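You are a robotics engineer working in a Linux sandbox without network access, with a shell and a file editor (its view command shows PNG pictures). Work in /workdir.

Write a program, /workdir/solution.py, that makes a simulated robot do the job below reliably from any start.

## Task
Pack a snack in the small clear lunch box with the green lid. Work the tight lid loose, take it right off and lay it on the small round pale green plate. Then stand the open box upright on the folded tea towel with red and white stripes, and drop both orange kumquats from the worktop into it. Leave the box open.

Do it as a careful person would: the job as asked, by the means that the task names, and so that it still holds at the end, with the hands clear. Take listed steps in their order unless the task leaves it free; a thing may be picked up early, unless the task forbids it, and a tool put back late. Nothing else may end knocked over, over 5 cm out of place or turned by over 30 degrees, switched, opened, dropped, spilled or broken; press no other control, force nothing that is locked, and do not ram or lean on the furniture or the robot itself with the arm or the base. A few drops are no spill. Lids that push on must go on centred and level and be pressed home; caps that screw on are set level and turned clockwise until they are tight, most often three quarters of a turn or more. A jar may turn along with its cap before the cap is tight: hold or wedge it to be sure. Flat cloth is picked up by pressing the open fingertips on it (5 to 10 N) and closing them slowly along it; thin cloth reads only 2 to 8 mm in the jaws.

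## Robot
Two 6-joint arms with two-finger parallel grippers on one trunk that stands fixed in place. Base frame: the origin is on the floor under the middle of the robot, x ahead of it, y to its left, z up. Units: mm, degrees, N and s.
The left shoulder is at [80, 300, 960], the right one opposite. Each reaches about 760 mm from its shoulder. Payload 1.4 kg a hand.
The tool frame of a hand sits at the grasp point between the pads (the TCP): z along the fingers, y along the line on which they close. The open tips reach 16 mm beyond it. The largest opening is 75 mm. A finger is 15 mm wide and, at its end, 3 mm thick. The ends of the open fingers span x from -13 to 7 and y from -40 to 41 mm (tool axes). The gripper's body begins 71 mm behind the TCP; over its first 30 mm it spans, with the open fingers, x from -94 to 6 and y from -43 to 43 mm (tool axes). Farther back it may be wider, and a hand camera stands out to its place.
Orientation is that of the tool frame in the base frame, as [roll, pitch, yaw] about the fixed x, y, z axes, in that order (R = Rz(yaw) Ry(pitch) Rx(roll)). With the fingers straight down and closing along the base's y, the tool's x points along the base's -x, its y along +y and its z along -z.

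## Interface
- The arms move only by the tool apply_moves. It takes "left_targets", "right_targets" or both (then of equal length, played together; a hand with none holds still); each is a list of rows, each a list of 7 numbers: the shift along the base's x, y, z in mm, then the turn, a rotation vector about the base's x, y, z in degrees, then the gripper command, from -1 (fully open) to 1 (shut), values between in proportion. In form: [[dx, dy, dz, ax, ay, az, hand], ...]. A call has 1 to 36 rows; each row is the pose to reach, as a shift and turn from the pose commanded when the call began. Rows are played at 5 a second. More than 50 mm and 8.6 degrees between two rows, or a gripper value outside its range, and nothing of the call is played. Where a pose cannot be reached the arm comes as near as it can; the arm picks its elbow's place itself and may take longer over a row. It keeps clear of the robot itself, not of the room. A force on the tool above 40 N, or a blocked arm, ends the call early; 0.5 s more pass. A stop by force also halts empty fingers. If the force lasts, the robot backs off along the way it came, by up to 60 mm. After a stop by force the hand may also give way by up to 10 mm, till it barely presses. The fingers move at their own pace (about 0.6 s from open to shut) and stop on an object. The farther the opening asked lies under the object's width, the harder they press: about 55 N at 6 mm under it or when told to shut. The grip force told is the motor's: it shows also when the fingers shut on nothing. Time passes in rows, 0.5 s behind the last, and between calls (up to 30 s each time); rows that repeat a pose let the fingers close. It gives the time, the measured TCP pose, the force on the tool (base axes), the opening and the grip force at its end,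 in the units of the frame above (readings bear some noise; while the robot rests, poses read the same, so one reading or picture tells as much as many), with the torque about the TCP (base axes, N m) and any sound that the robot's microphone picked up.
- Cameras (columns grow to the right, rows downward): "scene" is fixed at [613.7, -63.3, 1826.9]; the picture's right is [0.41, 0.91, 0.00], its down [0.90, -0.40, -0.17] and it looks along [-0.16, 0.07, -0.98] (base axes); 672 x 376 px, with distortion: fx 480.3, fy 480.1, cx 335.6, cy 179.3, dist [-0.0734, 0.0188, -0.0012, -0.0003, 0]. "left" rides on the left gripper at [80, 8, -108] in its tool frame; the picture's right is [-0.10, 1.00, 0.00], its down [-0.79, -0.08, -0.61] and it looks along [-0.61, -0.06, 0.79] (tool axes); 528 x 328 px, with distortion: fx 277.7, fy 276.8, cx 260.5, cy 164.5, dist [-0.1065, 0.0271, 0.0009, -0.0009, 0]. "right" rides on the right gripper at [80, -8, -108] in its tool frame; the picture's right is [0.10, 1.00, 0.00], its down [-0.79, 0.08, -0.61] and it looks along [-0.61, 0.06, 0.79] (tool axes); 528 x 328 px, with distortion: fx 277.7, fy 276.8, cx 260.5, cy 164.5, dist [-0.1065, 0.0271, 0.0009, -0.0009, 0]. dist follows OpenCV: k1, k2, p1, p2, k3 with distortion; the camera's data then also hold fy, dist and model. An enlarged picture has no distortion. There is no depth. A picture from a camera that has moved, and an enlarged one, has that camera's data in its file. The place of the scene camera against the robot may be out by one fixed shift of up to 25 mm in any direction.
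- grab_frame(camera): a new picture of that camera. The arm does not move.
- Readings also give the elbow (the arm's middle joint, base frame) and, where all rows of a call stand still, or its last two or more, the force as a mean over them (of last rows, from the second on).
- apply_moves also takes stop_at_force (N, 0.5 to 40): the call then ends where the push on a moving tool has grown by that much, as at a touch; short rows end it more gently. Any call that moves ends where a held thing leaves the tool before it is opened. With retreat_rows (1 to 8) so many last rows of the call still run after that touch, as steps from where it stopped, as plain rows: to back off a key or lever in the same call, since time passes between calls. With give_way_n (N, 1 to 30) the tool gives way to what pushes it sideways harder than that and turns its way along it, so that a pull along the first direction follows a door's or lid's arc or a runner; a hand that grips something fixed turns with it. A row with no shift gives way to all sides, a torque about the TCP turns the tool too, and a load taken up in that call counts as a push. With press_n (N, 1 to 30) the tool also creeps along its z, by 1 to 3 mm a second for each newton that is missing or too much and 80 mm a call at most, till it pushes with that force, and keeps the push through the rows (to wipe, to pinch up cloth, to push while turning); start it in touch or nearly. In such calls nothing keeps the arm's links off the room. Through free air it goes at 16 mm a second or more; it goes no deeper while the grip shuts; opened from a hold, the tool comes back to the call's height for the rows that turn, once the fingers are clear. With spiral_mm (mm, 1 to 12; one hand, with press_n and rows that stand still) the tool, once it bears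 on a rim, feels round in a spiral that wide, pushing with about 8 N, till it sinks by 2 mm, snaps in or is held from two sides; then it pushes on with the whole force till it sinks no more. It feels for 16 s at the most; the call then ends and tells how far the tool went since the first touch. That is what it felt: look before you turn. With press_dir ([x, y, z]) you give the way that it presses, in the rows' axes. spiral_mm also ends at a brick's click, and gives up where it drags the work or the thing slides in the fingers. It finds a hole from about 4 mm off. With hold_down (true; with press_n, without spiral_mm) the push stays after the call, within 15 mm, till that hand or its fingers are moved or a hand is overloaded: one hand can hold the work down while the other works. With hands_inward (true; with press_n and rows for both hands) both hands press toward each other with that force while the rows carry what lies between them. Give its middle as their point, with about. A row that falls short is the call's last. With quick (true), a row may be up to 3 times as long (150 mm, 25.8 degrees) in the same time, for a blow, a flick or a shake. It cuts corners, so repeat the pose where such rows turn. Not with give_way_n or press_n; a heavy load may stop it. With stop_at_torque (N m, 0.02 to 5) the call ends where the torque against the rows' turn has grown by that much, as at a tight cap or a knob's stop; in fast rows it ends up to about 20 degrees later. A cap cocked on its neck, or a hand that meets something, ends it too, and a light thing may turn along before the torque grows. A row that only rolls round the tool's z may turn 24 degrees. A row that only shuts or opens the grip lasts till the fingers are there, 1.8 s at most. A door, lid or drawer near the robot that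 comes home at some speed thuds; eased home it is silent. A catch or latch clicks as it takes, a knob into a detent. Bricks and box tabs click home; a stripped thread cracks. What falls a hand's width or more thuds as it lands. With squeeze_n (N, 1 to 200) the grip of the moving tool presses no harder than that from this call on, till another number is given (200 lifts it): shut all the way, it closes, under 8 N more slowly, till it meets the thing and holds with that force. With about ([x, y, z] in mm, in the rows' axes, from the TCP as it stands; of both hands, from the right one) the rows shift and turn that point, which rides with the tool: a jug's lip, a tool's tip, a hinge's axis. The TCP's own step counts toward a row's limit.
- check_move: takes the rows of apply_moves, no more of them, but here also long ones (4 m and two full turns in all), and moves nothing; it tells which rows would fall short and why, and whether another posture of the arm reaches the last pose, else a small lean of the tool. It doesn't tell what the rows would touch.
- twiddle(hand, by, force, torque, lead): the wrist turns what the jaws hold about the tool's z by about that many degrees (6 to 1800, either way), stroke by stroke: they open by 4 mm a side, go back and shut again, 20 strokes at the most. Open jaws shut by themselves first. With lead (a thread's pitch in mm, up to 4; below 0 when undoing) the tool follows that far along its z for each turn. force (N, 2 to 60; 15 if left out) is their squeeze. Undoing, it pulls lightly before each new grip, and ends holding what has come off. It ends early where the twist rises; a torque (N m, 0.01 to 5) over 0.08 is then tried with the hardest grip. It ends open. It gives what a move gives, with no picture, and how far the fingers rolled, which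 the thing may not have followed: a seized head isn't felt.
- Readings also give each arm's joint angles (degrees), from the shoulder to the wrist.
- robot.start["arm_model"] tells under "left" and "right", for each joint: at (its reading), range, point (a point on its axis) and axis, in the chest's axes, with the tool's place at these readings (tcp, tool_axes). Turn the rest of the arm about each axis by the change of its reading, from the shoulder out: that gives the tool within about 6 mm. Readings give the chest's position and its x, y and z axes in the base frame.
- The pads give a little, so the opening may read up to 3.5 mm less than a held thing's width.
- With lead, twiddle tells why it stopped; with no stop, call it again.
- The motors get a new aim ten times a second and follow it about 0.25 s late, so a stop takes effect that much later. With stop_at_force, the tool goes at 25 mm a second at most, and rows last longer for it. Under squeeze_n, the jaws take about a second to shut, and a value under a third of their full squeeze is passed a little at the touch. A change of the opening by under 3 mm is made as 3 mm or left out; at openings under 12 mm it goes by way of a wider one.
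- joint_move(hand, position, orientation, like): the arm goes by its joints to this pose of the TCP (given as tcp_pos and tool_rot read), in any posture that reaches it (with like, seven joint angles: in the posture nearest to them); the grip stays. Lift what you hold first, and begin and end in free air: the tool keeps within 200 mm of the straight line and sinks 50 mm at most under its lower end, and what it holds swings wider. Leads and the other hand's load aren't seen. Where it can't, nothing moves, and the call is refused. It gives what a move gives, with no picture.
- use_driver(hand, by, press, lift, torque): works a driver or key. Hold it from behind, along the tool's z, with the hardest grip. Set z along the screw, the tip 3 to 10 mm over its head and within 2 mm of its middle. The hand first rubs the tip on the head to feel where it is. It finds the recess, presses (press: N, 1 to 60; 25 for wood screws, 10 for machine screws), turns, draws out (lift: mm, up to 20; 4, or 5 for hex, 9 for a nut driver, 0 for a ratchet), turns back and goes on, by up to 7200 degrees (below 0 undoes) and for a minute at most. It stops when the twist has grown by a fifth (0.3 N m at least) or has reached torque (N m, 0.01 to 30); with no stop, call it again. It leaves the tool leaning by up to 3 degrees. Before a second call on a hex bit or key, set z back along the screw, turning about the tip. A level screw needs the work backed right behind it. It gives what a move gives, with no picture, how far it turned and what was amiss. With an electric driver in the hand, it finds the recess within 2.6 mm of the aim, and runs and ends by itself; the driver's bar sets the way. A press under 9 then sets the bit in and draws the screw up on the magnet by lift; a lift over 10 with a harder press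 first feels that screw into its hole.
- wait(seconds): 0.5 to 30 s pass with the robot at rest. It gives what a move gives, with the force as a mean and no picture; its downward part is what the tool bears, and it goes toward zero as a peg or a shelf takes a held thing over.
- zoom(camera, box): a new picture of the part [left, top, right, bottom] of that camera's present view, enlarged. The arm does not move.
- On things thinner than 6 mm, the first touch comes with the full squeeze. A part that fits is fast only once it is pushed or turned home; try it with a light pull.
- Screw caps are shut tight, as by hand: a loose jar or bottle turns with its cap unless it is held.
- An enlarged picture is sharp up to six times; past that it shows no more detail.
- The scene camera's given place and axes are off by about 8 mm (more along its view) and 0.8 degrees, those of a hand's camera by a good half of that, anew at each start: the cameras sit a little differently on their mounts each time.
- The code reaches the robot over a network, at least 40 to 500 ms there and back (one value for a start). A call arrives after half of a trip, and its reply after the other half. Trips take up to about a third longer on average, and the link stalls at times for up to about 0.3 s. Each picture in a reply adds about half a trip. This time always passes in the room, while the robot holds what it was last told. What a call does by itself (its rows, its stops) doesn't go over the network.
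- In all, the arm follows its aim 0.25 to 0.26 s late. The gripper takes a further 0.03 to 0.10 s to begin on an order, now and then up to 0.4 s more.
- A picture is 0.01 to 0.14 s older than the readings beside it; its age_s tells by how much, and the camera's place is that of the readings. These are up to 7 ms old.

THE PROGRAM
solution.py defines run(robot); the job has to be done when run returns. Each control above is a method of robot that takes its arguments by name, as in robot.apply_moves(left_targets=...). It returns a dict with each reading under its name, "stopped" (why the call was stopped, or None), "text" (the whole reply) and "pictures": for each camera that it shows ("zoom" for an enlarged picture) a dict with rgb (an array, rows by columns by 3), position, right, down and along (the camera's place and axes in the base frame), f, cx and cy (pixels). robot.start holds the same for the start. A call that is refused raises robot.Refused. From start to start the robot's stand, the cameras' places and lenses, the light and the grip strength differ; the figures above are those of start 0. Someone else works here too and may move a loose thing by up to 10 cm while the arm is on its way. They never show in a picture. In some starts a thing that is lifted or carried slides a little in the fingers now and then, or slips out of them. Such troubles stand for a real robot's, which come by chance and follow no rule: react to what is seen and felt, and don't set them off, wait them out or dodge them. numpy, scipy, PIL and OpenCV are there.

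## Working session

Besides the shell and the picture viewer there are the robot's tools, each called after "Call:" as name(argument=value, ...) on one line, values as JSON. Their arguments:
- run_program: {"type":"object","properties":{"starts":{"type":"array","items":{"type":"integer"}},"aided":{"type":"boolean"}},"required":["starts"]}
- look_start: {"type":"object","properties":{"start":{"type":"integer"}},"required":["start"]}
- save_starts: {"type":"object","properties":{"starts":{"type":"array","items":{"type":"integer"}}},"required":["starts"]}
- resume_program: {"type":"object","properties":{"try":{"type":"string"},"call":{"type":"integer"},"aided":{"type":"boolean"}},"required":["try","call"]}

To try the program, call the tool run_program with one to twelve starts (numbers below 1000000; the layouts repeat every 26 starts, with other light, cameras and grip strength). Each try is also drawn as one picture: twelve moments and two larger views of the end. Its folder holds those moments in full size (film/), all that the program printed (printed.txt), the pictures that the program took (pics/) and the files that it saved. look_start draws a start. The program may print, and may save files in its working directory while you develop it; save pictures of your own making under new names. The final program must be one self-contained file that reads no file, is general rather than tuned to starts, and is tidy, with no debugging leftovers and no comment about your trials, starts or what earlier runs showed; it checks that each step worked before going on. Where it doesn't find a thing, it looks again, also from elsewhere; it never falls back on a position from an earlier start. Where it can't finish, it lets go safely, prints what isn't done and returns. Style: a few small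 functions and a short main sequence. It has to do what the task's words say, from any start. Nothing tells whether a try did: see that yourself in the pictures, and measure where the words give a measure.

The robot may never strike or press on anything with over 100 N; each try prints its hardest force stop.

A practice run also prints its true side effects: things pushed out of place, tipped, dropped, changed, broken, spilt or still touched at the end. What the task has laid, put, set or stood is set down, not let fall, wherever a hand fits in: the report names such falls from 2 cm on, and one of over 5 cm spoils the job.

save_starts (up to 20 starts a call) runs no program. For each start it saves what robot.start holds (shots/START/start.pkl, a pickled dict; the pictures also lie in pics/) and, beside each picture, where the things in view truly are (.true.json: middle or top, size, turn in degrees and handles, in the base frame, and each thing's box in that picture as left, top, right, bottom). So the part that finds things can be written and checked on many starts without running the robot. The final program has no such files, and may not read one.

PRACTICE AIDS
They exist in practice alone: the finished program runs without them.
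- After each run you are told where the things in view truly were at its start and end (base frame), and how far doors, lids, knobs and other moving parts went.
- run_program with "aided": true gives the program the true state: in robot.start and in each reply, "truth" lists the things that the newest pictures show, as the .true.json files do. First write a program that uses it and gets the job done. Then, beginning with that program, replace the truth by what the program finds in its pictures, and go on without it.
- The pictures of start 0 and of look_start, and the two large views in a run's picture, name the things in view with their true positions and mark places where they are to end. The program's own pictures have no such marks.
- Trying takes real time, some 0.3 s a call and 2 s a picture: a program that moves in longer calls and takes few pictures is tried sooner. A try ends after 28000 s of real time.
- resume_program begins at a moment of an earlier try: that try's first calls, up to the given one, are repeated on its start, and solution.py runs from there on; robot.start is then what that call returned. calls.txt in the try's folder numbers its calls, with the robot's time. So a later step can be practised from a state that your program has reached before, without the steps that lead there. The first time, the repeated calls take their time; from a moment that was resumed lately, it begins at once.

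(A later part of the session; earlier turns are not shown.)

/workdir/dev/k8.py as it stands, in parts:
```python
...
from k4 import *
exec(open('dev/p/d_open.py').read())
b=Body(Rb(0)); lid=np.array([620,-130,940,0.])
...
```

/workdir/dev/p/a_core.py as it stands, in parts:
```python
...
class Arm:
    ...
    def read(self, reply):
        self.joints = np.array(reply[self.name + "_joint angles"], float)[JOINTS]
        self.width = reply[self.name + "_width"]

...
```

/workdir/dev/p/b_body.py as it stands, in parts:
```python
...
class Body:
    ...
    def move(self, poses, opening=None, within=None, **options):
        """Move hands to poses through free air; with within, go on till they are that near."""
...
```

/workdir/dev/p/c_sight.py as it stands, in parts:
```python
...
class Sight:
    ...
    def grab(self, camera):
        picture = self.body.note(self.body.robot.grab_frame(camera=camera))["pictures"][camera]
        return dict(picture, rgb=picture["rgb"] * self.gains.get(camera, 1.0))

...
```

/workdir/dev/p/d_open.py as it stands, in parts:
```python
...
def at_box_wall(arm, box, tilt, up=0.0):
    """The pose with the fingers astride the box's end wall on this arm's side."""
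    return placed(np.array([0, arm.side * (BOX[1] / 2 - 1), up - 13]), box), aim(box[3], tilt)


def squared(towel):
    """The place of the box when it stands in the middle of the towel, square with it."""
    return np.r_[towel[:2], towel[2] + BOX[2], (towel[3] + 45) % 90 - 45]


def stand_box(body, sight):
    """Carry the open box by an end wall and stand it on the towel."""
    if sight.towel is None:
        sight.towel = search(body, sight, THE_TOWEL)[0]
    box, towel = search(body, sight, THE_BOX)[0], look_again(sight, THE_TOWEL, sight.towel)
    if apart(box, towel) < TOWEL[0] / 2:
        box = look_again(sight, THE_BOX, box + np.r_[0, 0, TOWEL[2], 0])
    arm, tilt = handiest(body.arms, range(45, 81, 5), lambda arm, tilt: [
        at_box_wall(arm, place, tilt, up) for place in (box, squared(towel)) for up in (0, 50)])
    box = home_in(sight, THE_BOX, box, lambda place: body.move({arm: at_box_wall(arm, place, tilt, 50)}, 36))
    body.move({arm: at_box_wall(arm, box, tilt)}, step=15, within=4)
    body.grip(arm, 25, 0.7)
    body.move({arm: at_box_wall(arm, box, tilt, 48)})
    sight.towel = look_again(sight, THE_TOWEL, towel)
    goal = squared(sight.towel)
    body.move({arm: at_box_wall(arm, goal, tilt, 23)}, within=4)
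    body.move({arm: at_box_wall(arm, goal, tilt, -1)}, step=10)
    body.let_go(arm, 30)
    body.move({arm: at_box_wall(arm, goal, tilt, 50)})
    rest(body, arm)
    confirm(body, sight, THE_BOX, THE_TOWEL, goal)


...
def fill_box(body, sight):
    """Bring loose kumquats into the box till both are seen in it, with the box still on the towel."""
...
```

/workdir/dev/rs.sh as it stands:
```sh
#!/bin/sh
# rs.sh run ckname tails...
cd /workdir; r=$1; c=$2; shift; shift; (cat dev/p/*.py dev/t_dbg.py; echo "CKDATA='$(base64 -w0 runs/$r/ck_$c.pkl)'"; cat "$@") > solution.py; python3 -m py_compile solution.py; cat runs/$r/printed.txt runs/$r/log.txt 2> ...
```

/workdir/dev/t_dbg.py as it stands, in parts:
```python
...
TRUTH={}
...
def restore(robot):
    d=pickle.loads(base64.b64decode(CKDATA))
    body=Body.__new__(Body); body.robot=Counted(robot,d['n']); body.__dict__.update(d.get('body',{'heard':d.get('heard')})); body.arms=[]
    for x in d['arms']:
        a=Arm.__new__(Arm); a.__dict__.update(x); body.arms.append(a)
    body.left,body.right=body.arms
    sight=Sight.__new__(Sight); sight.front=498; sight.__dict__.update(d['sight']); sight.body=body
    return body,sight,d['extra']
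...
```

Call:
run_program(starts=[49,57,58,59,60,61,62,63,64,65,66,67])

```text
start 49: the program ran to its end; ended at 234 s after 133 calls; force stops 0; side effects: none; picture: runs/047_start49/film.png
truly, at the start (base frame, mm): food box middle [620.0, -80.0, 903.0], turned -90.0 degrees; folded tea towel middle [660.0, 120.0, 878.0], turned -90.0 degrees; kumquat middle [530.0, 20.0, 883.0], turned -90.0 degrees; kumquat middle [529.0, 100.0, 883.0], turned -90.0 degrees; small plate middle [600.0, -280.0, 880.0], turned -90.0 degrees; food box lid middle [620.0, -80.0, 938.0], turned -90.0 degrees; peninsula top drawer middle [737.0, 168.0, 708.0], slid to 0.0 (shut 0.0, open 450.0); rice bowl middle [822.0, -300.0, 897.0], turned -90.0 degrees; peninsula cupboard door middle [539.0, -416.0, 479.0], turned to 0.0 degrees (shut 0.0, open 88.0); tumbler middle [835.0, 230.0, 925.0], turned -90.0 degrees
truly, at the end (base frame, mm): food box middle [663.0, 125.0, 920.0], turned -90.0 degrees; folded tea towel middle [660.0, 126.0, 878.0], turned -88.0 degrees; kumquat middle [666.0, 123.0, 903.0], turned -71.0 degrees; kumquat middle [698.0, 124.0, 903.0], turned -100.0 degrees; food box lid middle [596.0, -283.0, 892.0], turned -90.0 degrees; small plate middle [601.0, -280.0, 880.0], turned -90.0 degrees
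truly, parts that move: peninsula top drawer slides from 0 (shut) to 450 (open) mm: 0 at the start, 0 to 0 on the way, 0 at the end; peninsula cupboard door turns from 0 (shut) to 88 (open) degrees: 0 at the start, 0 to 0 on the way, 0 at the end; peninsula middle drawer slides from 0 (shut) to 450 (open) mm: 0 at the start, 0 to 0 on the way, 0 at the end
   !! 34 ['heard: pop'] None 67.7 loosen_lid:686<free_lid:767
Done.

start 57: the program ran to its end; ended at 205 s after 140 calls; force stops 0; side effects: none; picture: runs/047_start57/film.png
truly, at the start (base frame, mm): food box middle [620.0, -80.0, 903.0], turned -90.0 degrees; folded tea towel middle [660.0, 120.0, 878.0], turned -90.0 degrees; kumquat middle [530.0, 20.0, 883.0], turned -90.0 degrees; kumquat middle [529.0, 100.0, 883.0], turned -90.0 degrees; small plate middle [600.0, -280.0, 880.0], turned -90.0 degrees; food box lid middle [620.0, -80.0, 938.0], turned -90.0 degrees; peninsula top drawer middle [737.0, 168.0, 708.0], slid to 0.0 (shut 0.0, open 450.0); rice bowl middle [822.0, -300.0, 897.0], turned -90.0 degrees; peninsula cupboard door middle [539.0, -416.0, 479.0], turned to 0.0 degrees (shut 0.0, open 88.0); tumbler middle [835.0, 230.0, 925.0], turned -90.0 degrees
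truly, at the end (base frame, mm): food box middle [666.0, 125.0, 920.0], turned -90.0 degrees; folded tea towel middle [660.0, 120.0, 878.0], turned -90.0 degrees; kumquat middle [667.0, 115.0, 903.0], turned -74.0 degrees; kumquat middle [699.0, 121.0, 903.0], turned -90.0 degrees; food box lid middle [595.0, -281.0, 892.0], turned -87.0 degrees; small plate middle [601.0, -280.0, 880.0], turned -90.0 degrees
truly, parts that move: peninsula top drawer slides from 0 (shut) to 450 (open) mm: 0 at the start, 0 to 0 on the way, 0 at the end; peninsula cupboard door turns from 0 (shut) to 88 (open) degrees: 0 at the start, 0 to 0 on the way, 0 at the end; peninsula middle drawer slides from 0 (shut) to 450 (open) mm: 0 at the start, 0 to 0 on the way, 0 at the end
   !! 35 ['heard: pop'] None 58.7 loosen_lid:686<free_lid:767
Done.

start 58: the program ran to its end; ended at 183 s after 138 calls; force stops 0; side effects: none; picture: runs/047_start58/film.png
truly, at the start (base frame, mm): food box middle [620.0, -130.0, 903.0], turned -90.0 degrees; folded tea towel middle [660.0, 70.0, 878.0], turned -90.0 degrees; kumquat middle [530.0, -30.0, 883.0], turned -90.0 degrees; kumquat middle [529.0, 50.0, 883.0], turned -90.0 degrees; small plate middle [600.0, -330.0, 880.0], turned -90.0 degrees; food box lid middle [620.0, -130.0, 938.0], turned -90.0 degrees; peninsula top drawer middle [737.0, 118.0, 708.0], slid to 0.0 (shut 0.0, open 450.0); rice bowl middle [822.0, -350.0, 897.0], turned -90.0 degrees; tumbler middle [845.0, 300.0, 925.0], turned -90.0 degrees
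truly, at the end (base frame, mm): food box middle [657.0, 72.0, 920.0], turned -90.0 degrees; folded tea towel middle [660.0, 70.0, 878.0], turned -90.0 degrees; kumquat middle [661.0, 65.0, 903.0], turned -68.0 degrees; kumquat middle [691.0, 69.0, 903.0], turned -96.0 degrees; food box lid middle [602.0, -337.0, 892.0], turned -91.0 degrees; small plate middle [601.0, -330.0, 880.0], turned -90.0 degrees
truly, parts that move: peninsula top drawer slides from 0 (shut) to 450 (open) mm: 0 at the start, 0 to 0 on the way, 0 at the end; peninsula middle drawer slides from 0 (shut) to 450 (open) mm: 0 at the start, 0 to 0 on the way, 0 at the end; peninsula cupboard door turns from 0 (shut) to 88 (open) degrees: 0 at the start, 0 to 0 on the way, 0 at the end
   !! 34 ['heard: pop'] None 52.1 loosen_lid:686<free_lid:767
Done.

start 59: the program ran to its end; ended at 201 s after 143 calls; force stops 0; side effects: none; picture: runs/047_start59/film.png
truly, at the start (base frame, mm): food box middle [620.0, -30.0, 903.0], turned -90.0 degrees; folded tea towel middle [660.0, 170.0, 878.0], turned -90.0 degrees; kumquat middle [530.0, 70.0, 883.0], turned -90.0 degrees; kumquat middle [529.0, 150.0, 883.0], turned -90.0 degrees; small plate middle [600.0, -230.0, 880.0], turned -90.0 degrees; food box lid middle [620.0, -30.0, 938.0], turned -90.0 degrees; peninsula top drawer middle [737.0, 218.0, 708.0], slid to 0.0 (shut 0.0, open 450.0); rice bowl middle [822.0, -250.0, 897.0], turned -90.0 degrees; peninsula cupboard door middle [539.0, -366.0, 479.0], turned to 0.0 degrees (shut 0.0, open 88.0); tumbler middle [835.0, 280.0, 925.0], turned -90.0 degrees
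truly, at the end (base frame, mm): food box middle [660.0, 171.0, 920.0], turned -88.0 degrees; folded tea towel middle [660.0, 170.0, 878.0], turned -90.0 degrees; kumquat middle [662.0, 166.0, 903.0], turned -65.0 degrees; kumquat middle [692.0, 171.0, 903.0], turned -98.0 degrees; food box lid middle [601.0, -234.0, 892.0], turned -91.0 degrees; small plate middle [601.0, -230.0, 880.0], turned -90.0 degrees
truly, parts that move: peninsula top drawer slides from 0 (shut) to 450 (open) mm: 0 at the start, 0 to 0 on the way, 0 at the end; peninsula cupboard door turns from 0 (shut) to 88 (open) degrees: 0 at the start, 0 to 0 on the way, 0 at the end; peninsula middle drawer slides from 0 (shut) to 450 (open) mm: 0 at the start, 0 to 0 on the way, 0 at the end
   !! 43 ['heard: pop'] None 66.6 loosen_lid:686<free_lid:767
Done.

start 60: the program ran to its end; ended at 215 s after 145 calls; force stops 0; side effects: none; picture: runs/047_start60/film.png
truly, at the start (base frame, mm): food box middle [620.0, -80.0, 903.0], turned -90.0 degrees; folded tea towel middle [660.0, 120.0, 878.0], turned -90.0 degrees; kumquat middle [530.0, 20.0, 883.0], turned -90.0 degrees; kumquat middle [529.0, 100.0, 883.0], turned -90.0 degrees; small plate middle [600.0, -280.0, 880.0], turned -90.0 degrees; food box lid middle [620.0, -80.0, 938.0], turned -90.0 degrees; peninsula top drawer middle [737.0, 168.0, 708.0], slid to 0.0 (shut 0.0, open 450.0); rice bowl middle [822.0, -300.0, 897.0], turned -90.0 degrees; tumbler middle [835.0, 230.0, 925.0], turned -90.0 degrees; peninsula cupboard door middle [539.0, -416.0, 479.0], turned to 0.0 degrees (shut 0.0, open 88.0); tumbler middle [845.0, 350.0, 925.0], turned -90.0 degrees
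truly, at the end (base frame, mm): food box middle [665.0, 117.0, 920.0], turned -90.0 degrees; folded tea towel middle [666.0, 118.0, 878.0], turned -92.0 degrees; kumquat middle [629.0, 108.0, 903.0], turned -86.0 degrees; kumquat middle [691.0, 111.0, 904.0], turned -74.0 degrees; food box lid middle [597.0, -284.0, 892.0], turned -90.0 degrees; small plate middle [601.0, -280.0, 880.0], turned -90.0 degrees
truly, parts that move: peninsula top drawer slides from 0 (shut) to 450 (open) mm: 0 at the start, 0 to 0 on the way, 0 at the end; peninsula cupboard door turns from 0 (shut) to 88 (open) degrees: 0 at the start, 0 to 0 on the way, 0 at the end; peninsula middle drawer slides from 0 (shut) to 450 (open) mm: 0 at the start, 0 to 0 on the way, 0 at the end
   !! 45 ['heard: pop'] None 71.7 loosen_lid:686<free_lid:767
Done.

start 61: the program ran to its end; ended at 192 s after 137 calls; force stops 0; side effects: none; picture: runs/047_start61/film.png
truly, at the start (base frame, mm): food box middle [620.0, -130.0, 903.0], turned -90.0 degrees; folded tea towel middle [660.0, 70.0, 878.0], turned -90.0 degrees; kumquat middle [530.0, -30.0, 883.0], turned -90.0 degrees; kumquat middle [529.0, 50.0, 883.0], turned -90.0 degrees; small plate middle [600.0, -330.0, 880.0], turned -90.0 degrees; food box lid middle [620.0, -130.0, 938.0], turned -90.0 degrees; peninsula top drawer middle [737.0, 118.0, 708.0], slid to 0.0 (shut 0.0, open 450.0); rice bowl middle [822.0, -350.0, 897.0], turned -90.0 degrees; tumbler middle [845.0, 300.0, 925.0], turned -90.0 degrees
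truly, at the end (base frame, mm): food box middle [658.0, 72.0, 920.0], turned -90.0 degrees; folded tea towel middle [661.0, 69.0, 878.0], turned -90.0 degrees; kumquat middle [659.0, 67.0, 903.0], turned -68.0 degrees; kumquat middle [693.0, 68.0, 903.0], turned -100.0 degrees; food box lid middle [599.0, -332.0, 892.0], turned -90.0 degrees; small plate middle [601.0, -330.0, 880.0], turned -90.0 degrees
truly, parts that move: peninsula top drawer slides from 0 (shut) to 450 (open) mm: 0 at the start, 0 to 0 on the way, 0 at the end; peninsula cupboard door turns from 0 (shut) to 88 (open) degrees: 0 at the start, 0 to 0 on the way, 0 at the end; peninsula middle drawer slides from 0 (shut) to 450 (open) mm: 0 at the start, 0 to 0 on the way, 0 at the end
   !! 34 ['heard: pop'] None 55.0 loosen_lid:686<free_lid:767
Done.

start 62: the program ran to its end; ended at 241 s after 142 calls; force stops 0; side effects: none; picture: runs/047_start62/film.png
truly, at the start (base frame, mm): food box middle [620.0, -30.0, 903.0], turned -90.0 degrees; folded tea towel middle [660.0, 170.0, 878.0], turned -90.0 degrees; kumquat middle [530.0, 70.0, 883.0], turned -90.0 degrees; kumquat middle [529.0, 150.0, 883.0], turned -90.0 degrees; small plate middle [600.0, -230.0, 880.0], turned -90.0 degrees; food box lid middle [620.0, -30.0, 938.0], turned -90.0 degrees; peninsula top drawer middle [737.0, 218.0, 708.0], slid to 0.0 (shut 0.0, open 450.0); rice bowl middle [822.0, -250.0, 897.0], turned -90.0 degrees; peninsula cupboard door middle [539.0, -366.0, 479.0], turned to 0.0 degrees (shut 0.0, open 88.0); tumbler middle [835.0, 280.0, 925.0], turned -90.0 degrees
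truly, at the end (base frame, mm): food box middle [658.0, 173.0, 920.0], turned -90.0 degrees; folded tea towel middle [660.0, 170.0, 878.0], turned -90.0 degrees; kumquat middle [629.0, 176.0, 903.0], turned -105.0 degrees; kumquat middle [678.0, 171.0, 904.0], turned -79.0 degrees; food box lid middle [604.0, -234.0, 892.0], turned -92.0 degrees; small plate middle [601.0, -230.0, 880.0], turned -90.0 degrees
truly, parts that move: peninsula top drawer slides from 0 (shut) to 450 (open) mm: 0 at the start, 0 to 0 on the way, 0 at the end; peninsula cupboard door turns from 0 (shut) to 88 (open) degrees: 0 at the start, 0 to 0 on the way, 0 at the end; peninsula middle drawer slides from 0 (shut) to 450 (open) mm: 0 at the start, 0 to 0 on the way, 0 at the end
   !! 43 ['heard: pop'] None 79.3 loosen_lid:686<free_lid:767
Done.

start 63: the program ran to its end; ended at 210 s after 138 calls; force stops 0; side effects: none; picture: runs/047_start63/film.png
truly, at the start (base frame, mm): food box middle [620.0, -80.0, 903.0], turned -90.0 degrees; folded tea towel middle [660.0, 120.0, 878.0], turned -90.0 degrees; kumquat middle [530.0, 20.0, 883.0], turned -90.0 degrees; kumquat middle [529.0, 100.0, 883.0], turned -90.0 degrees; small plate middle [600.0, -280.0, 880.0], turned -90.0 degrees; food box lid middle [620.0, -80.0, 938.0], turned -90.0 degrees; peninsula top drawer middle [737.0, 168.0, 708.0], slid to 0.0 (shut 0.0, open 450.0); rice bowl middle [822.0, -300.0, 897.0], turned -90.0 degrees; peninsula cupboard door middle [539.0, -416.0, 479.0], turned to 0.0 degrees (shut 0.0, open 88.0); tumbler middle [835.0, 230.0, 925.0], turned -90.0 degrees
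truly, at the end (base frame, mm): food box middle [656.0, 123.0, 920.0], turned -89.0 degrees; folded tea towel middle [660.0, 120.0, 878.0], turned -90.0 degrees; kumquat middle [660.0, 127.0, 903.0], turned -70.0 degrees; kumquat middle [687.0, 123.0, 903.0], turned -83.0 degrees; food box lid middle [601.0, -284.0, 892.0], turned -90.0 degrees; small plate middle [601.0, -280.0, 880.0], turned -90.0 degrees
truly, parts that move: peninsula top drawer slides from 0 (shut) to 450 (open) mm: 0 at the start, 0 to 0 on the way, 0 at the end; peninsula cupboard door turns from 0 (shut) to 88 (open) degrees: 0 at the start, 0 to 0 on the way, 0 at the end; peninsula middle drawer slides from 0 (shut) to 450 (open) mm: 0 at the start, 0 to 0 on the way, 0 at the end
   !! 35 ['heard: pop'] None 60.8 loosen_lid:686<free_lid:767
Done.

start 64: the program ran to its end; ended at 225 s after 152 calls; force stops 0; side effects: none; picture: runs/047_start64/film.png
truly, at the start (base frame, mm): food box middle [620.0, -130.0, 903.0], turned -90.0 degrees; folded tea towel middle [660.0, 70.0, 878.0], turned -90.0 degrees; kumquat middle [530.0, -30.0, 883.0], turned -90.0 degrees; kumquat middle [529.0, 50.0, 883.0], turned -90.0 degrees; small plate middle [600.0, -330.0, 880.0], turned -90.0 degrees; food box lid middle [620.0, -130.0, 938.0], turned -90.0 degrees; peninsula top drawer middle [737.0, 118.0, 708.0], slid to 0.0 (shut 0.0, open 450.0); rice bowl middle [822.0, -350.0, 897.0], turned -90.0 degrees; tumbler middle [845.0, 300.0, 925.0], turned -90.0 degrees
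truly, at the end (base frame, mm): food box middle [658.0, 69.0, 920.0], turned -91.0 degrees; folded tea towel middle [660.0, 70.0, 878.0], turned -90.0 degrees; kumquat middle [665.0, 56.0, 903.0], turned -67.0 degrees; kumquat middle [693.0, 65.0, 903.0], turned -101.0 degrees; food box lid middle [601.0, -333.0, 892.0], turned -85.0 degrees; small plate middle [601.0, -330.0, 880.0], turned -90.0 degrees
truly, parts that move: peninsula top drawer slides from 0 (shut) to 450 (open) mm: 0 at the start, 0 to 0 on the way, 0 at the end; peninsula middle drawer slides from 0 (shut) to 450 (open) mm: 0 at the start, 0 to 0 on the way, 0 at the end; peninsula cupboard door turns from 0 (shut) to 88 (open) degrees: 0 at the start, 0 to 0 on the way, 0 at the end
   !! 52 ['heard: pop'] None 80.6 loosen_lid:686<free_lid:767
Done.

start 65: the program ran to its end; ended at 237 s after 142 calls; force stops 0; side effects: none; picture: runs/047_start65/film.png
truly, at the start (base frame, mm): food box middle [620.0, -30.0, 903.0], turned -90.0 degrees; folded tea towel middle [660.0, 170.0, 878.0], turned -90.0 degrees; kumquat middle [530.0, 70.0, 883.0], turned -90.0 degrees; kumquat middle [529.0, 150.0, 883.0], turned -90.0 degrees; small plate middle [600.0, -230.0, 880.0], turned -90.0 degrees; food box lid middle [620.0, -30.0, 938.0], turned -90.0 degrees; peninsula top drawer middle [737.0, 218.0, 708.0], slid to 0.0 (shut 0.0, open 450.0); rice bowl middle [822.0, -250.0, 897.0], turned -90.0 degrees; peninsula cupboard door middle [539.0, -366.0, 479.0], turned to 0.0 degrees (shut 0.0, open 88.0); tumbler middle [835.0, 280.0, 925.0], turned -90.0 degrees
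truly, at the end (base frame, mm): food box middle [664.0, 172.0, 920.0], turned -90.0 degrees; folded tea towel middle [660.0, 170.0, 878.0], turned -90.0 degrees; kumquat middle [664.0, 174.0, 903.0], turned -65.0 degrees; kumquat middle [699.0, 164.0, 903.0], turned -103.0 degrees; food box lid middle [596.0, -233.0, 892.0], turned -88.0 degrees; small plate middle [601.0, -230.0, 880.0], turned -90.0 degrees
truly, parts that move: peninsula top drawer slides from 0 (shut) to 450 (open) mm: 0 at the start, 0 to 0 on the way, 0 at the end; peninsula cupboard door turns from 0 (shut) to 88 (open) degrees: 0 at the start, 0 to 0 on the way, 0 at the end; peninsula middle drawer slides from 0 (shut) to 450 (open) mm: 0 at the start, 0 to 0 on the way, 0 at the end
   !! 44 ['heard: pop'] None 78.7 loosen_lid:686<free_lid:767
Done.

start 66: the program ran to its end; ended at 260 s after 147 calls; force stops 0; side effects: none; picture: runs/047_start66/film.png
truly, at the start (base frame, mm): food box middle [620.0, -80.0, 903.0], turned -90.0 degrees; folded tea towel middle [660.0, 120.0, 878.0], turned -90.0 degrees; kumquat middle [530.0, 20.0, 883.0], turned -90.0 degrees; kumquat middle [529.0, 100.0, 883.0], turned -90.0 degrees; small plate middle [600.0, -280.0, 880.0], turned -90.0 degrees; food box lid middle [620.0, -80.0, 938.0], turned -90.0 degrees; peninsula top drawer middle [737.0, 168.0, 708.0], slid to 0.0 (shut 0.0, open 450.0); rice bowl middle [822.0, -300.0, 897.0], turned -90.0 degrees; peninsula cupboard door middle [539.0, -416.0, 479.0], turned to 0.0 degrees (shut 0.0, open 88.0); tumbler middle [835.0, 230.0, 925.0], turned -90.0 degrees
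truly, at the end (base frame, mm): food box middle [654.0, 120.0, 920.0], turned -91.0 degrees; folded tea towel middle [659.0, 128.0, 878.0], turned -87.0 degrees; kumquat middle [658.0, 121.0, 903.0], turned -73.0 degrees; kumquat middle [687.0, 125.0, 903.0], turned -85.0 degrees; food box lid middle [592.0, -278.0, 892.0], turned -88.0 degrees; small plate middle [601.0, -280.0, 880.0], turned -90.0 degrees
truly, parts that move: peninsula top drawer slides from 0 (shut) to 450 (open) mm: 0 at the start, 0 to 0 on the way, 0 at the end; peninsula cupboard door turns from 0 (shut) to 88 (open) degrees: 0 at the start, 0 to 0 on the way, 0 at the end; peninsula middle drawer slides from 0 (shut) to 450 (open) mm: 0 at the start, 0 to 0 on the way, 0 at the end
   !! 44 ['heard: pop'] None 84.5 loosen_lid:686<free_lid:767
Done.

start 67: the program ran to its end; ended at 204 s after 131 calls; force stops 0; side effects: none; picture: runs/047_start67/film.png
truly, at the start (base frame, mm): food box middle [620.0, -130.0, 903.0], turned -90.0 degrees; folded tea towel middle [660.0, 70.0, 878.0], turned -90.0 degrees; kumquat middle [530.0, -30.0, 883.0], turned -90.0 degrees; kumquat middle [529.0, 50.0, 883.0], turned -90.0 degrees; small plate middle [600.0, -330.0, 880.0], turned -90.0 degrees; food box lid middle [620.0, -130.0, 938.0], turned -90.0 degrees; peninsula top drawer middle [737.0, 118.0, 708.0], slid to 0.0 (shut 0.0, open 450.0); rice bowl middle [822.0, -350.0, 897.0], turned -90.0 degrees
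truly, at the end (base frame, mm): food box middle [659.0, 71.0, 920.0], turned -91.0 degrees; folded tea towel middle [660.0, 70.0, 878.0], turned -90.0 degrees; kumquat middle [665.0, 60.0, 903.0], turned -59.0 degrees; kumquat middle [693.0, 66.0, 903.0], turned -81.0 degrees; food box lid middle [602.0, -336.0, 892.0], turned -90.0 degrees; small plate middle [601.0, -330.0, 880.0], turned -90.0 degrees
truly, parts that move: peninsula top drawer slides from 0 (shut) to 450 (open) mm: 0 at the start, 0 to 0 on the way, 0 at the end; peninsula cupboard door turns from 0 (shut) to 88 (open) degrees: 0 at the start, 0 to 0 on the way, 0 at the end; peninsula middle drawer slides from 0 (shut) to 450 (open) mm: 0 at the start, 0 to 0 on the way, 0 at the end
   !! 34 ['heard: pop'] None 60.7 loosen_lid:686<free_lid:767
Done.
```

```bash
cd /workdir; cat > dev/t22.py <<'E'
def run(robot):
    body,sight,_=restore(robot)
    stand_box(body,sight)
E
dev/rs.sh 047_start66 stand_box dev/t22.py; grep -h "refine.*False" runs/047_*/log.txt | wc -l;  grep "refine.*False" runs/047_*/log.txt | cut -c1-80
```

```text
CK stand_box call 96
0
```

Call:
resume_program(try="047_start66", call=96, aided=true)

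```text
start 66: the program ran to its end; ended at 199 s after 17 calls; force stops 0; side effects: none; picture: runs/048_start66/film.png
truly, at the start (base frame, mm): food box middle [620.0, -80.0, 903.0], turned -90.0 degrees; folded tea towel middle [660.0, 120.0, 878.0], turned -90.0 degrees; kumquat middle [530.0, 20.0, 883.0], turned -90.0 degrees; kumquat middle [529.0, 100.0, 883.0], turned -90.0 degrees; small plate middle [600.0, -280.0, 880.0], turned -90.0 degrees; food box lid middle [620.0, -80.0, 938.0], turned -90.0 degrees; peninsula top drawer middle [737.0, 168.0, 708.0], slid to 0.0 (shut 0.0, open 450.0); rice bowl middle [822.0, -300.0, 897.0], turned -90.0 degrees; peninsula cupboard door middle [539.0, -416.0, 479.0], turned to 0.0 degrees (shut 0.0, open 88.0); tumbler middle [835.0, 230.0, 925.0], turned -90.0 degrees
truly, at the end (base frame, mm): food box middle [656.0, 122.0, 920.0], turned -91.0 degrees; folded tea towel middle [660.0, 120.0, 878.0], turned -90.0 degrees; kumquat middle [530.0, 20.0, 883.0], turned -90.0 degrees; kumquat middle [529.0, 100.0, 883.0], turned -90.0 degrees; food box lid middle [592.0, -278.0, 892.0], turned -88.0 degrees; small plate middle [601.0, -280.0, 880.0], turned -90.0 degrees
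truly, parts that move: peninsula top drawer slides from 0 (shut) to 450 (open) mm: 0 at the start, 0 to 0 on the way, 0 at the end; peninsula cupboard door turns from 0 (shut) to 88 (open) degrees: 0 at the start, 0 to 0 on the way, 0 at the end; peninsula middle drawer slides from 0 (shut) to 450 (open) mm: 0 at the start, 0 to 0 on the way, 0 at the end
97   see tea towel scene [668.7 108.2 884.9  89. ] [1.0, 1.01]
98   see box scene [637.  -89.5 933.9  -2. ] [1.0, 1.02]
99   see tea towel scene [668.7 108.1 884.9  89. ] [1.0, 1.01]
100 174s home_in:631<stand_box:820 l [650.3 -18.8 962.8] w36.1 F[-7  6 -2]
101   see box scene [637.2 -89.5 933.9  -2.1] [0.79, 0.92]
102 176s stand_box:821<_run_code:88 l [657.4 -16.9 910.1] w36.1 F[ 7 -4  0]
103 178s stand_box:821<_run_code:88 l [653.7 -15.3 908.9] w36.1 F[ 7 -4  0]
104 179s stand_box:821<_run_code:88 l [651.  -18.6 910.5] w36.1 F[ 3 -1 -2]
      T food box [629, -73, 904] y-1 t0
105 183s grip:266<stand_box:822 l [650.7 -19.5 913.4] w2.4 F[ 3 -1  0]
      T food box [637, -68, 942] y0 t1
106 184s stand_box:823<_run_code:88 l [652.  -18.6 956. ] w2.4 F[-14   8  -4]
107   see tea towel scene [668.8 108.5 884.9  88.9] [0.98, 1.0]
      T food box [657, 123, 946] y0 t0
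108 188s stand_box:826<_run_code:88 l [684.2 182.4 950.8] w2.4 F[12 -3  0]
      T food box [656, 122, 923] y-1 t1
109 190s stand_box:827<_run_code:88 l [683.1 177.5 927.7] w2.4 F[1 1 3]
      T food box [656, 122, 920] y-1 t0
110 192s let_go:273<stand_box:828 l [683.8 177.3 928.3] w30.4 F[-4  2  1]
111 194s stand_box:829<_run_code:88 l [686.6 180.4 988.7] w30.4 F[-5  1 -3]
113   see box scene [665.8 110.4 950.9  -1.6] [0.97, 1.06]
```

View /workdir/runs/047_start66/film.png

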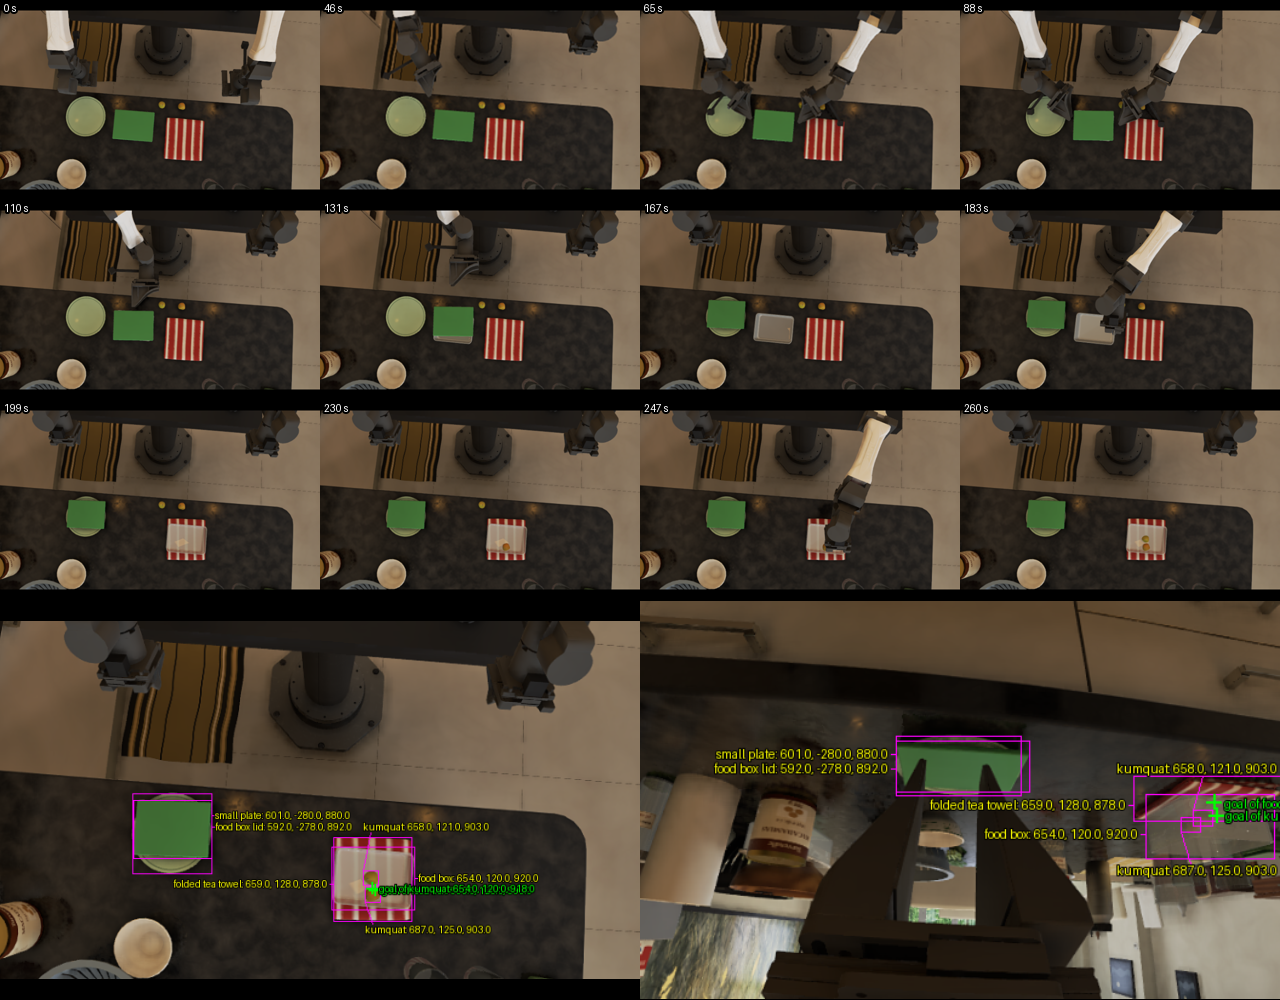

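```bash
cd /workdir; cat > dev/t22.py <<'E'
def run(robot):
    body,sight,_=restore(robot)
    print({k:(v['centre'],v['yaw']) for k,v in TRUTH.items() if 'towel' in k or k=='food box'})
    sight.grab('scene')
    print({k:(v['centre'],v['yaw']) for k,v in TRUTH.items() if 'towel' in k or k=='food box'})
E
dev/rs.sh 047_start66 fill_box dev/t22.py; for s in 66 49 60; do sed -n '/CK stand_box/,/CK fill/p' runs/047_start$s/log.txt | grep -v see | cut -c1-100 | tail -8; done
```

```text
CK fill_box call 113
104 181s grip:266<stand_box:822 l [652.5 -16.8 916.5] w2.4 F[1 0 0]
105 183s stand_box:823<persist:905 l [647.2 -20.7 953. ] w2.4 F[-7  5 -2]
107 186s stand_box:826<persist:905 l [683.5 174.4 952.3] w2.4 F[ 6 -1  0]
108 187s stand_box:826<persist:905 l [682.3 175.8 951.3] w2.4 F[ 6 -2  0]
109 190s stand_box:827<persist:905 l [682.3 180.  926.9] w2.4 F[-1  0  2]
110 192s let_go:273<stand_box:828 l [683.5 179.2 928.6] w30.6 F[-2  1  2]
111 194s stand_box:829<persist:905 l [684.2 179.6 988.8] w30.6 F[ 1  0 -2]
CK fill_box call 113
93 160s grip:266<stand_box:822 l [627.  -17.  912.5] w2.3 F[ 1 -1  0]
94 162s stand_box:823<persist:905 l [627.3 -16.2 950.5] w2.3 F[-7  5 -3]
96 165s stand_box:826<persist:905 l [662.7 189.5 950.1] w2.3 F[ 7 -1  1]
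97 166s stand_box:826<persist:905 l [668.7 185.5 954.2] w2.3 F[-6  2  0]
98 168s stand_box:827<persist:905 l [666.1 182.6 924.1] w2.3 F[1 0 2]
99 171s let_go:273<stand_box:828 l [666.1 182.6 924.1] w30.4 F[-2  2  0]
100 173s stand_box:829<persist:905 l [667.  183.2 981.9] w30.4 F[ 1  0 -3]
CK fill_box call 102
104 150s grip:266<stand_box:822 l [631.8 -18.  911. ] w2.5 F[ 3 -2  0]
105 151s stand_box:823<persist:905 l [631.2 -17.2 959.8] w2.5 F[ 2 -2  0]
107 154s stand_box:826<persist:905 l [667.8 190.2 948.9] w2.5 F[ 6 -2  0]
108 155s stand_box:826<persist:905 l [662.6 187.6 947.4] w2.5 F[ 8 -3  1]
109 158s stand_box:827<persist:905 l [669.  186.9 925.4] w2.5 F[2 0 4]
110 160s let_go:273<stand_box:828 l [667.8 188.3 910. ] w30.4 F[-3  1  2]
111 161s stand_box:829<persist:905 l [666.9 188.5 999.4] w30.6 F[ 6 -1  0]
CK fill_box call 113
```

```bash
cd /workdir; cat >> dev/t22.py <<'E'
    fill_box(body,sight)
E
dev/rs.sh 047_start66 fill_box dev/t22.py
```

```text
CK fill_box call 113
```

Call:
resume_program(try="047_start66", call=113, aided=true)

```text
start 66: the program ran to its end; ended at 257 s after 33 calls; force stops 0; side effects: none; picture: runs/049_start66/film.png
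truly, at the start (base frame, mm): food box middle [620.0, -80.0, 903.0], turned -90.0 degrees; folded tea towel middle [660.0, 120.0, 878.0], turned -90.0 degrees; kumquat middle [530.0, 20.0, 883.0], turned -90.0 degrees; kumquat middle [529.0, 100.0, 883.0], turned -90.0 degrees; small plate middle [600.0, -280.0, 880.0], turned -90.0 degrees; food box lid middle [620.0, -80.0, 938.0], turned -90.0 degrees; peninsula top drawer middle [737.0, 168.0, 708.0], slid to 0.0 (shut 0.0, open 450.0); rice bowl middle [822.0, -300.0, 897.0], turned -90.0 degrees; peninsula cupboard door middle [539.0, -416.0, 479.0], turned to 0.0 degrees (shut 0.0, open 88.0); tumbler middle [835.0, 230.0, 925.0], turned -90.0 degrees
truly, at the end (base frame, mm): food box middle [654.0, 120.0, 920.0], turned -91.0 degrees; folded tea towel middle [659.0, 128.0, 878.0], turned -87.0 degrees; kumquat middle [654.0, 123.0, 903.0], turned -78.0 degrees; kumquat middle [689.0, 126.0, 903.0], turned -98.0 degrees; food box lid middle [592.0, -278.0, 892.0], turned -88.0 degrees; small plate middle [601.0, -280.0, 880.0], turned -90.0 degrees
truly, parts that move: peninsula top drawer slides from 0 (shut) to 450 (open) mm: 0 at the start, 0 to 0 on the way, 0 at the end; peninsula cupboard door turns from 0 (shut) to 88 (open) degrees: 0 at the start, 0 to 0 on the way, 0 at the end; peninsula middle drawer slides from 0 (shut) to 450 (open) mm: 0 at the start, 0 to 0 on the way, 0 at the end
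4.0, 120.0, 920.0], -91.0), 'folded tea towel': ([659.0, 128.0, 878.0], -87.0)}
{'food box': ([654.0, 120.0, 920.0], -91.0), 'folded tea towel': ([659.0, 128.0, 878.0], -87.0)}
115   see box scene [663.3 109.9 950.9  -1.6] [0.99, 1.04]
117   see kumquat scene [537.6  11.5 893.9 -89.3] [538.   91.2 893.9  -0.4] [1.0, 1.0]
118 205s home_in:631<pack_kumquat:849 l [541.4  90.3 916.3] w56.5 F[-4  3 -1]
119   see kumquat left [539.4  90.2 893.9 101.2] [539.6   4.7 893.9  29.2] [0.94, 0.91]
120 207s pack_kumquat:850<fill_box:874 l [544.9  87.2 879.4] w56.5 F[0 1 1]
121 209s pack_kumquat:850<fill_box:874 l [542.1  87.9 873.7] w56.5 F[-2  2  2]
122 212s grip:266<pack_kumquat:851 l [542.4  89.7 872.6] w26.2 F[-4  2  1]
      T kum1 [528, 101, 995] y0 t1
123 214s pack_kumquat:852<fill_box:874 l [541.5  90.8 985. ] w26.2 F[ 0  0 -2]
      T kum1 [682, 131, 985] y12 t13
124 217s pack_kumquat:854<fill_box:874 l [689.8 108.8 984.1] w26.2 F[-5  2 -1]
125   see box scene [662.9 110.1 950.9  -1.1] [0.68, 0.4]
      T kum1 [674, 131, 924] y12 t12
126 220s pack_kumquat:856<fill_box:874 l [688.8 115.  918. ] w26.2 F[11 -4  1]
      T kum1 [689, 126, 903] y-8 t63
127 221s let_go:273<pack_kumquat:857 l [689.4 114.8 918.6] w38.3 F[ 6 -1  0]
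128 223s pack_kumquat:858<fill_box:874 l [693.6 104.3 997.4] w38.3 F[-6  1  0]
130   see box scene [663.5 109.8 950.9  -1.3] [0.99, 1.05]
132   see kumquat scene [537.6  11.5 893.9  89. ] [699.8 119.2 893.9 -68.2] [1.0, 0.81]
133 234s home_in:631<pack_kumquat:849 l [548.4  12.  919.1] w55.7 F[-5  3 -1]
134   see kumquat left [541.4   7.6 893.9  75.7] [1.0, 1.04]
135 236s pack_kumquat:850<fill_box:874 l [545.9   4.7 876.3] w55.7 F[1 0 2]
136 240s grip:266<pack_kumquat:851 l [545.6   4.7 874.5] w24.9 F[-2  1  1]
      T kum0 [529, 19, 989] y-1 t2
137 242s pack_kumquat:852<fill_box:874 l [545.9   6.1 981.6] w24.9 F[ 1  0 -1]
      T kum0 [666, 138, 986] y15 t7
138 245s pack_kumquat:854<fill_box:874 l [670.  107.4 988.8] w24.6 F[-10   3  -3]
139   see box scene [663.1 110.1 950.9  -1.2] [0.68, 0.43]
      T kum0 [653, 130, 934] y14 t7
140 247s pack_kumquat:856<fill_box:874 l [671.  112.8 929.4] w24.6 F[ 8 -2  2]
      T kum0 [654, 123, 903] y13 t30
141 249s let_go:273<pack_kumquat:857 l [670.7 114.1 927.2] w37.6 F[ 6 -1  2]
142 251s pack_kumquat:858<fill_box:874 l [667.8 103.  997.1] w37.6 F[-4  0  0]
144   see box scene [663.5 109.9 950.9  -1.2] [0.98, 1.05]
146   see kumquat scene [664.5 114.9 893.9 -26.5] [700.  119.6 893.9 -70.9] [0.86, 0.77]
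```

```bash
cd /workdir; python3 - <<'E'
p='dev/p/d_open.py'; s=open(p).read()
s=s.replace("for place in (box, squared(towel)) for up in (0, 50)])","for place in (box, squared(towel)) for up in (0, 68)])")
s=s.replace("at_box_wall(arm, box, tilt, 48)","at_box_wall(arm, box, tilt, 68)")
s=s.replace("    body.move({arm: at_box_wall(arm, goal, tilt, 23)}, within=4)\n","    body.move({arm: at_box_wall(arm, goal, tilt, 50)})\n    body.move({arm: at_box_wall(arm, goal, tilt, 23)}, step=15, within=4)\n")
open(p,'w').write(s)
E
for r in runs/04[27]_start*; do echo $r pries $(grep -c "loosen_lid:6[68][67]<" $r/log.txt) homes $(grep -c "home_in" $r/log.txt) grips $(grep "grip:" $r/log.txt | grep -o "w[0-9.]*" | tr '\n' ' ') db $(grep "drawn back" $r/log.txt | awk '{print $4}' | tr '\n' ' '); done
```

```text
runs/042_start45 pries 5 homes 10 grips w0.0 w2.8 w2.8 w3.2 w2.5 w25.8 w24.8 db 2.0 2.0 3.0 3.0 25.0
runs/042_start46 pries 4 homes 7 grips w2.7 w3.1 w2.4 w26.2 w25.5 db 2.0 27.0
runs/042_start47 pries 3 homes 7 grips w2.7 w3.1 w2.4 w25.5 w25.2 db 2.0 29.0
runs/042_start48 pries 3 homes 7 grips w2.9 w3.3 w2.5 w25.6 w25.6 db 2.0 27.0
runs/042_start49 pries 0 homes 0 grips db
runs/042_start50 pries 3 homes 7 grips w2.7 w3.1 w2.3 w26.1 w25.7 db 2.0 25.0
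runs/042_start51 pries 2 homes 8 grips w2.8 w3.1 w2.4 w25.9 w24.8 db 2.0 13.0
runs/042_start52 pries 2 homes 7 grips w2.8 w3.1 w2.4 w26.0 w25.1 db 2.0 28.0
runs/042_start53 pries 4 homes 7 grips w3.1 w3.1 w2.5 w26.0 w24.9 db 10.0 38.0
runs/042_start54 pries 3 homes 7 grips w3.1 w3.3 w2.4 w26.2 w25.7 db 2.0 32.0
runs/042_start55 pries 2 homes 7 grips w2.9 w3.2 w2.6 w26.2 w25.9 db 2.0 32.0
runs/042_start56 pries 2 homes 7 grips w2.9 w3.2 w2.6 w25.9 w25.6 db 2.0 27.0
runs/047_start49 pries 2 homes 7 grips w3.0 w3.2 w2.3 w25.4 w25.0 db 9.0 39.0
runs/047_start57 pries 2 homes 7 grips w2.9 w3.1 w2.5 w25.9 w24.8 db 2.0 28.0
runs/047_start58 pries 2 homes 7 grips w2.9 w3.1 w2.4 w26.2 w25.2 db 3.0 17.0
runs/047_start59 pries 3 homes 7 grips w2.7 w3.1 w2.3 w25.6 w26.0 db 2.0 24.0
runs/047_start60 pries 3 homes 7 grips w2.8 w3.2 w2.5 w26.0 w25.8 db 3.0 26.0
runs/047_start61 pries 2 homes 7 grips w2.6 w3.3 w2.6 w26.1 w25.1 db 2.0 19.0
runs/047_start62 pries 3 homes 7 grips w3.0 w3.2 w2.5 w25.3 w25.1 db 5.0 35.0
runs/047_start63 pries 2 homes 7 grips w3.0 w3.2 w2.4 w26.0 w25.6 db 4.0 31.0
runs/047_start64 pries 4 homes 7 grips w3.1 w3.1 w2.5 w26.0 w25.7 db 4.0 32.0
runs/047_start65 pries 3 homes 7 grips w2.9 w3.2 w2.5 w26.3 w25.6 db 6.0 29.0
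runs/047_start66 pries 3 homes 7 grips w2.9 w3.3 w2.4 w25.3 w24.9 db 3.0 27.0
runs/047_start67 pries 2 homes 7 grips w2.9 w3.3 w2.5 w26.1 w25.3 db 2.0 22.0
```

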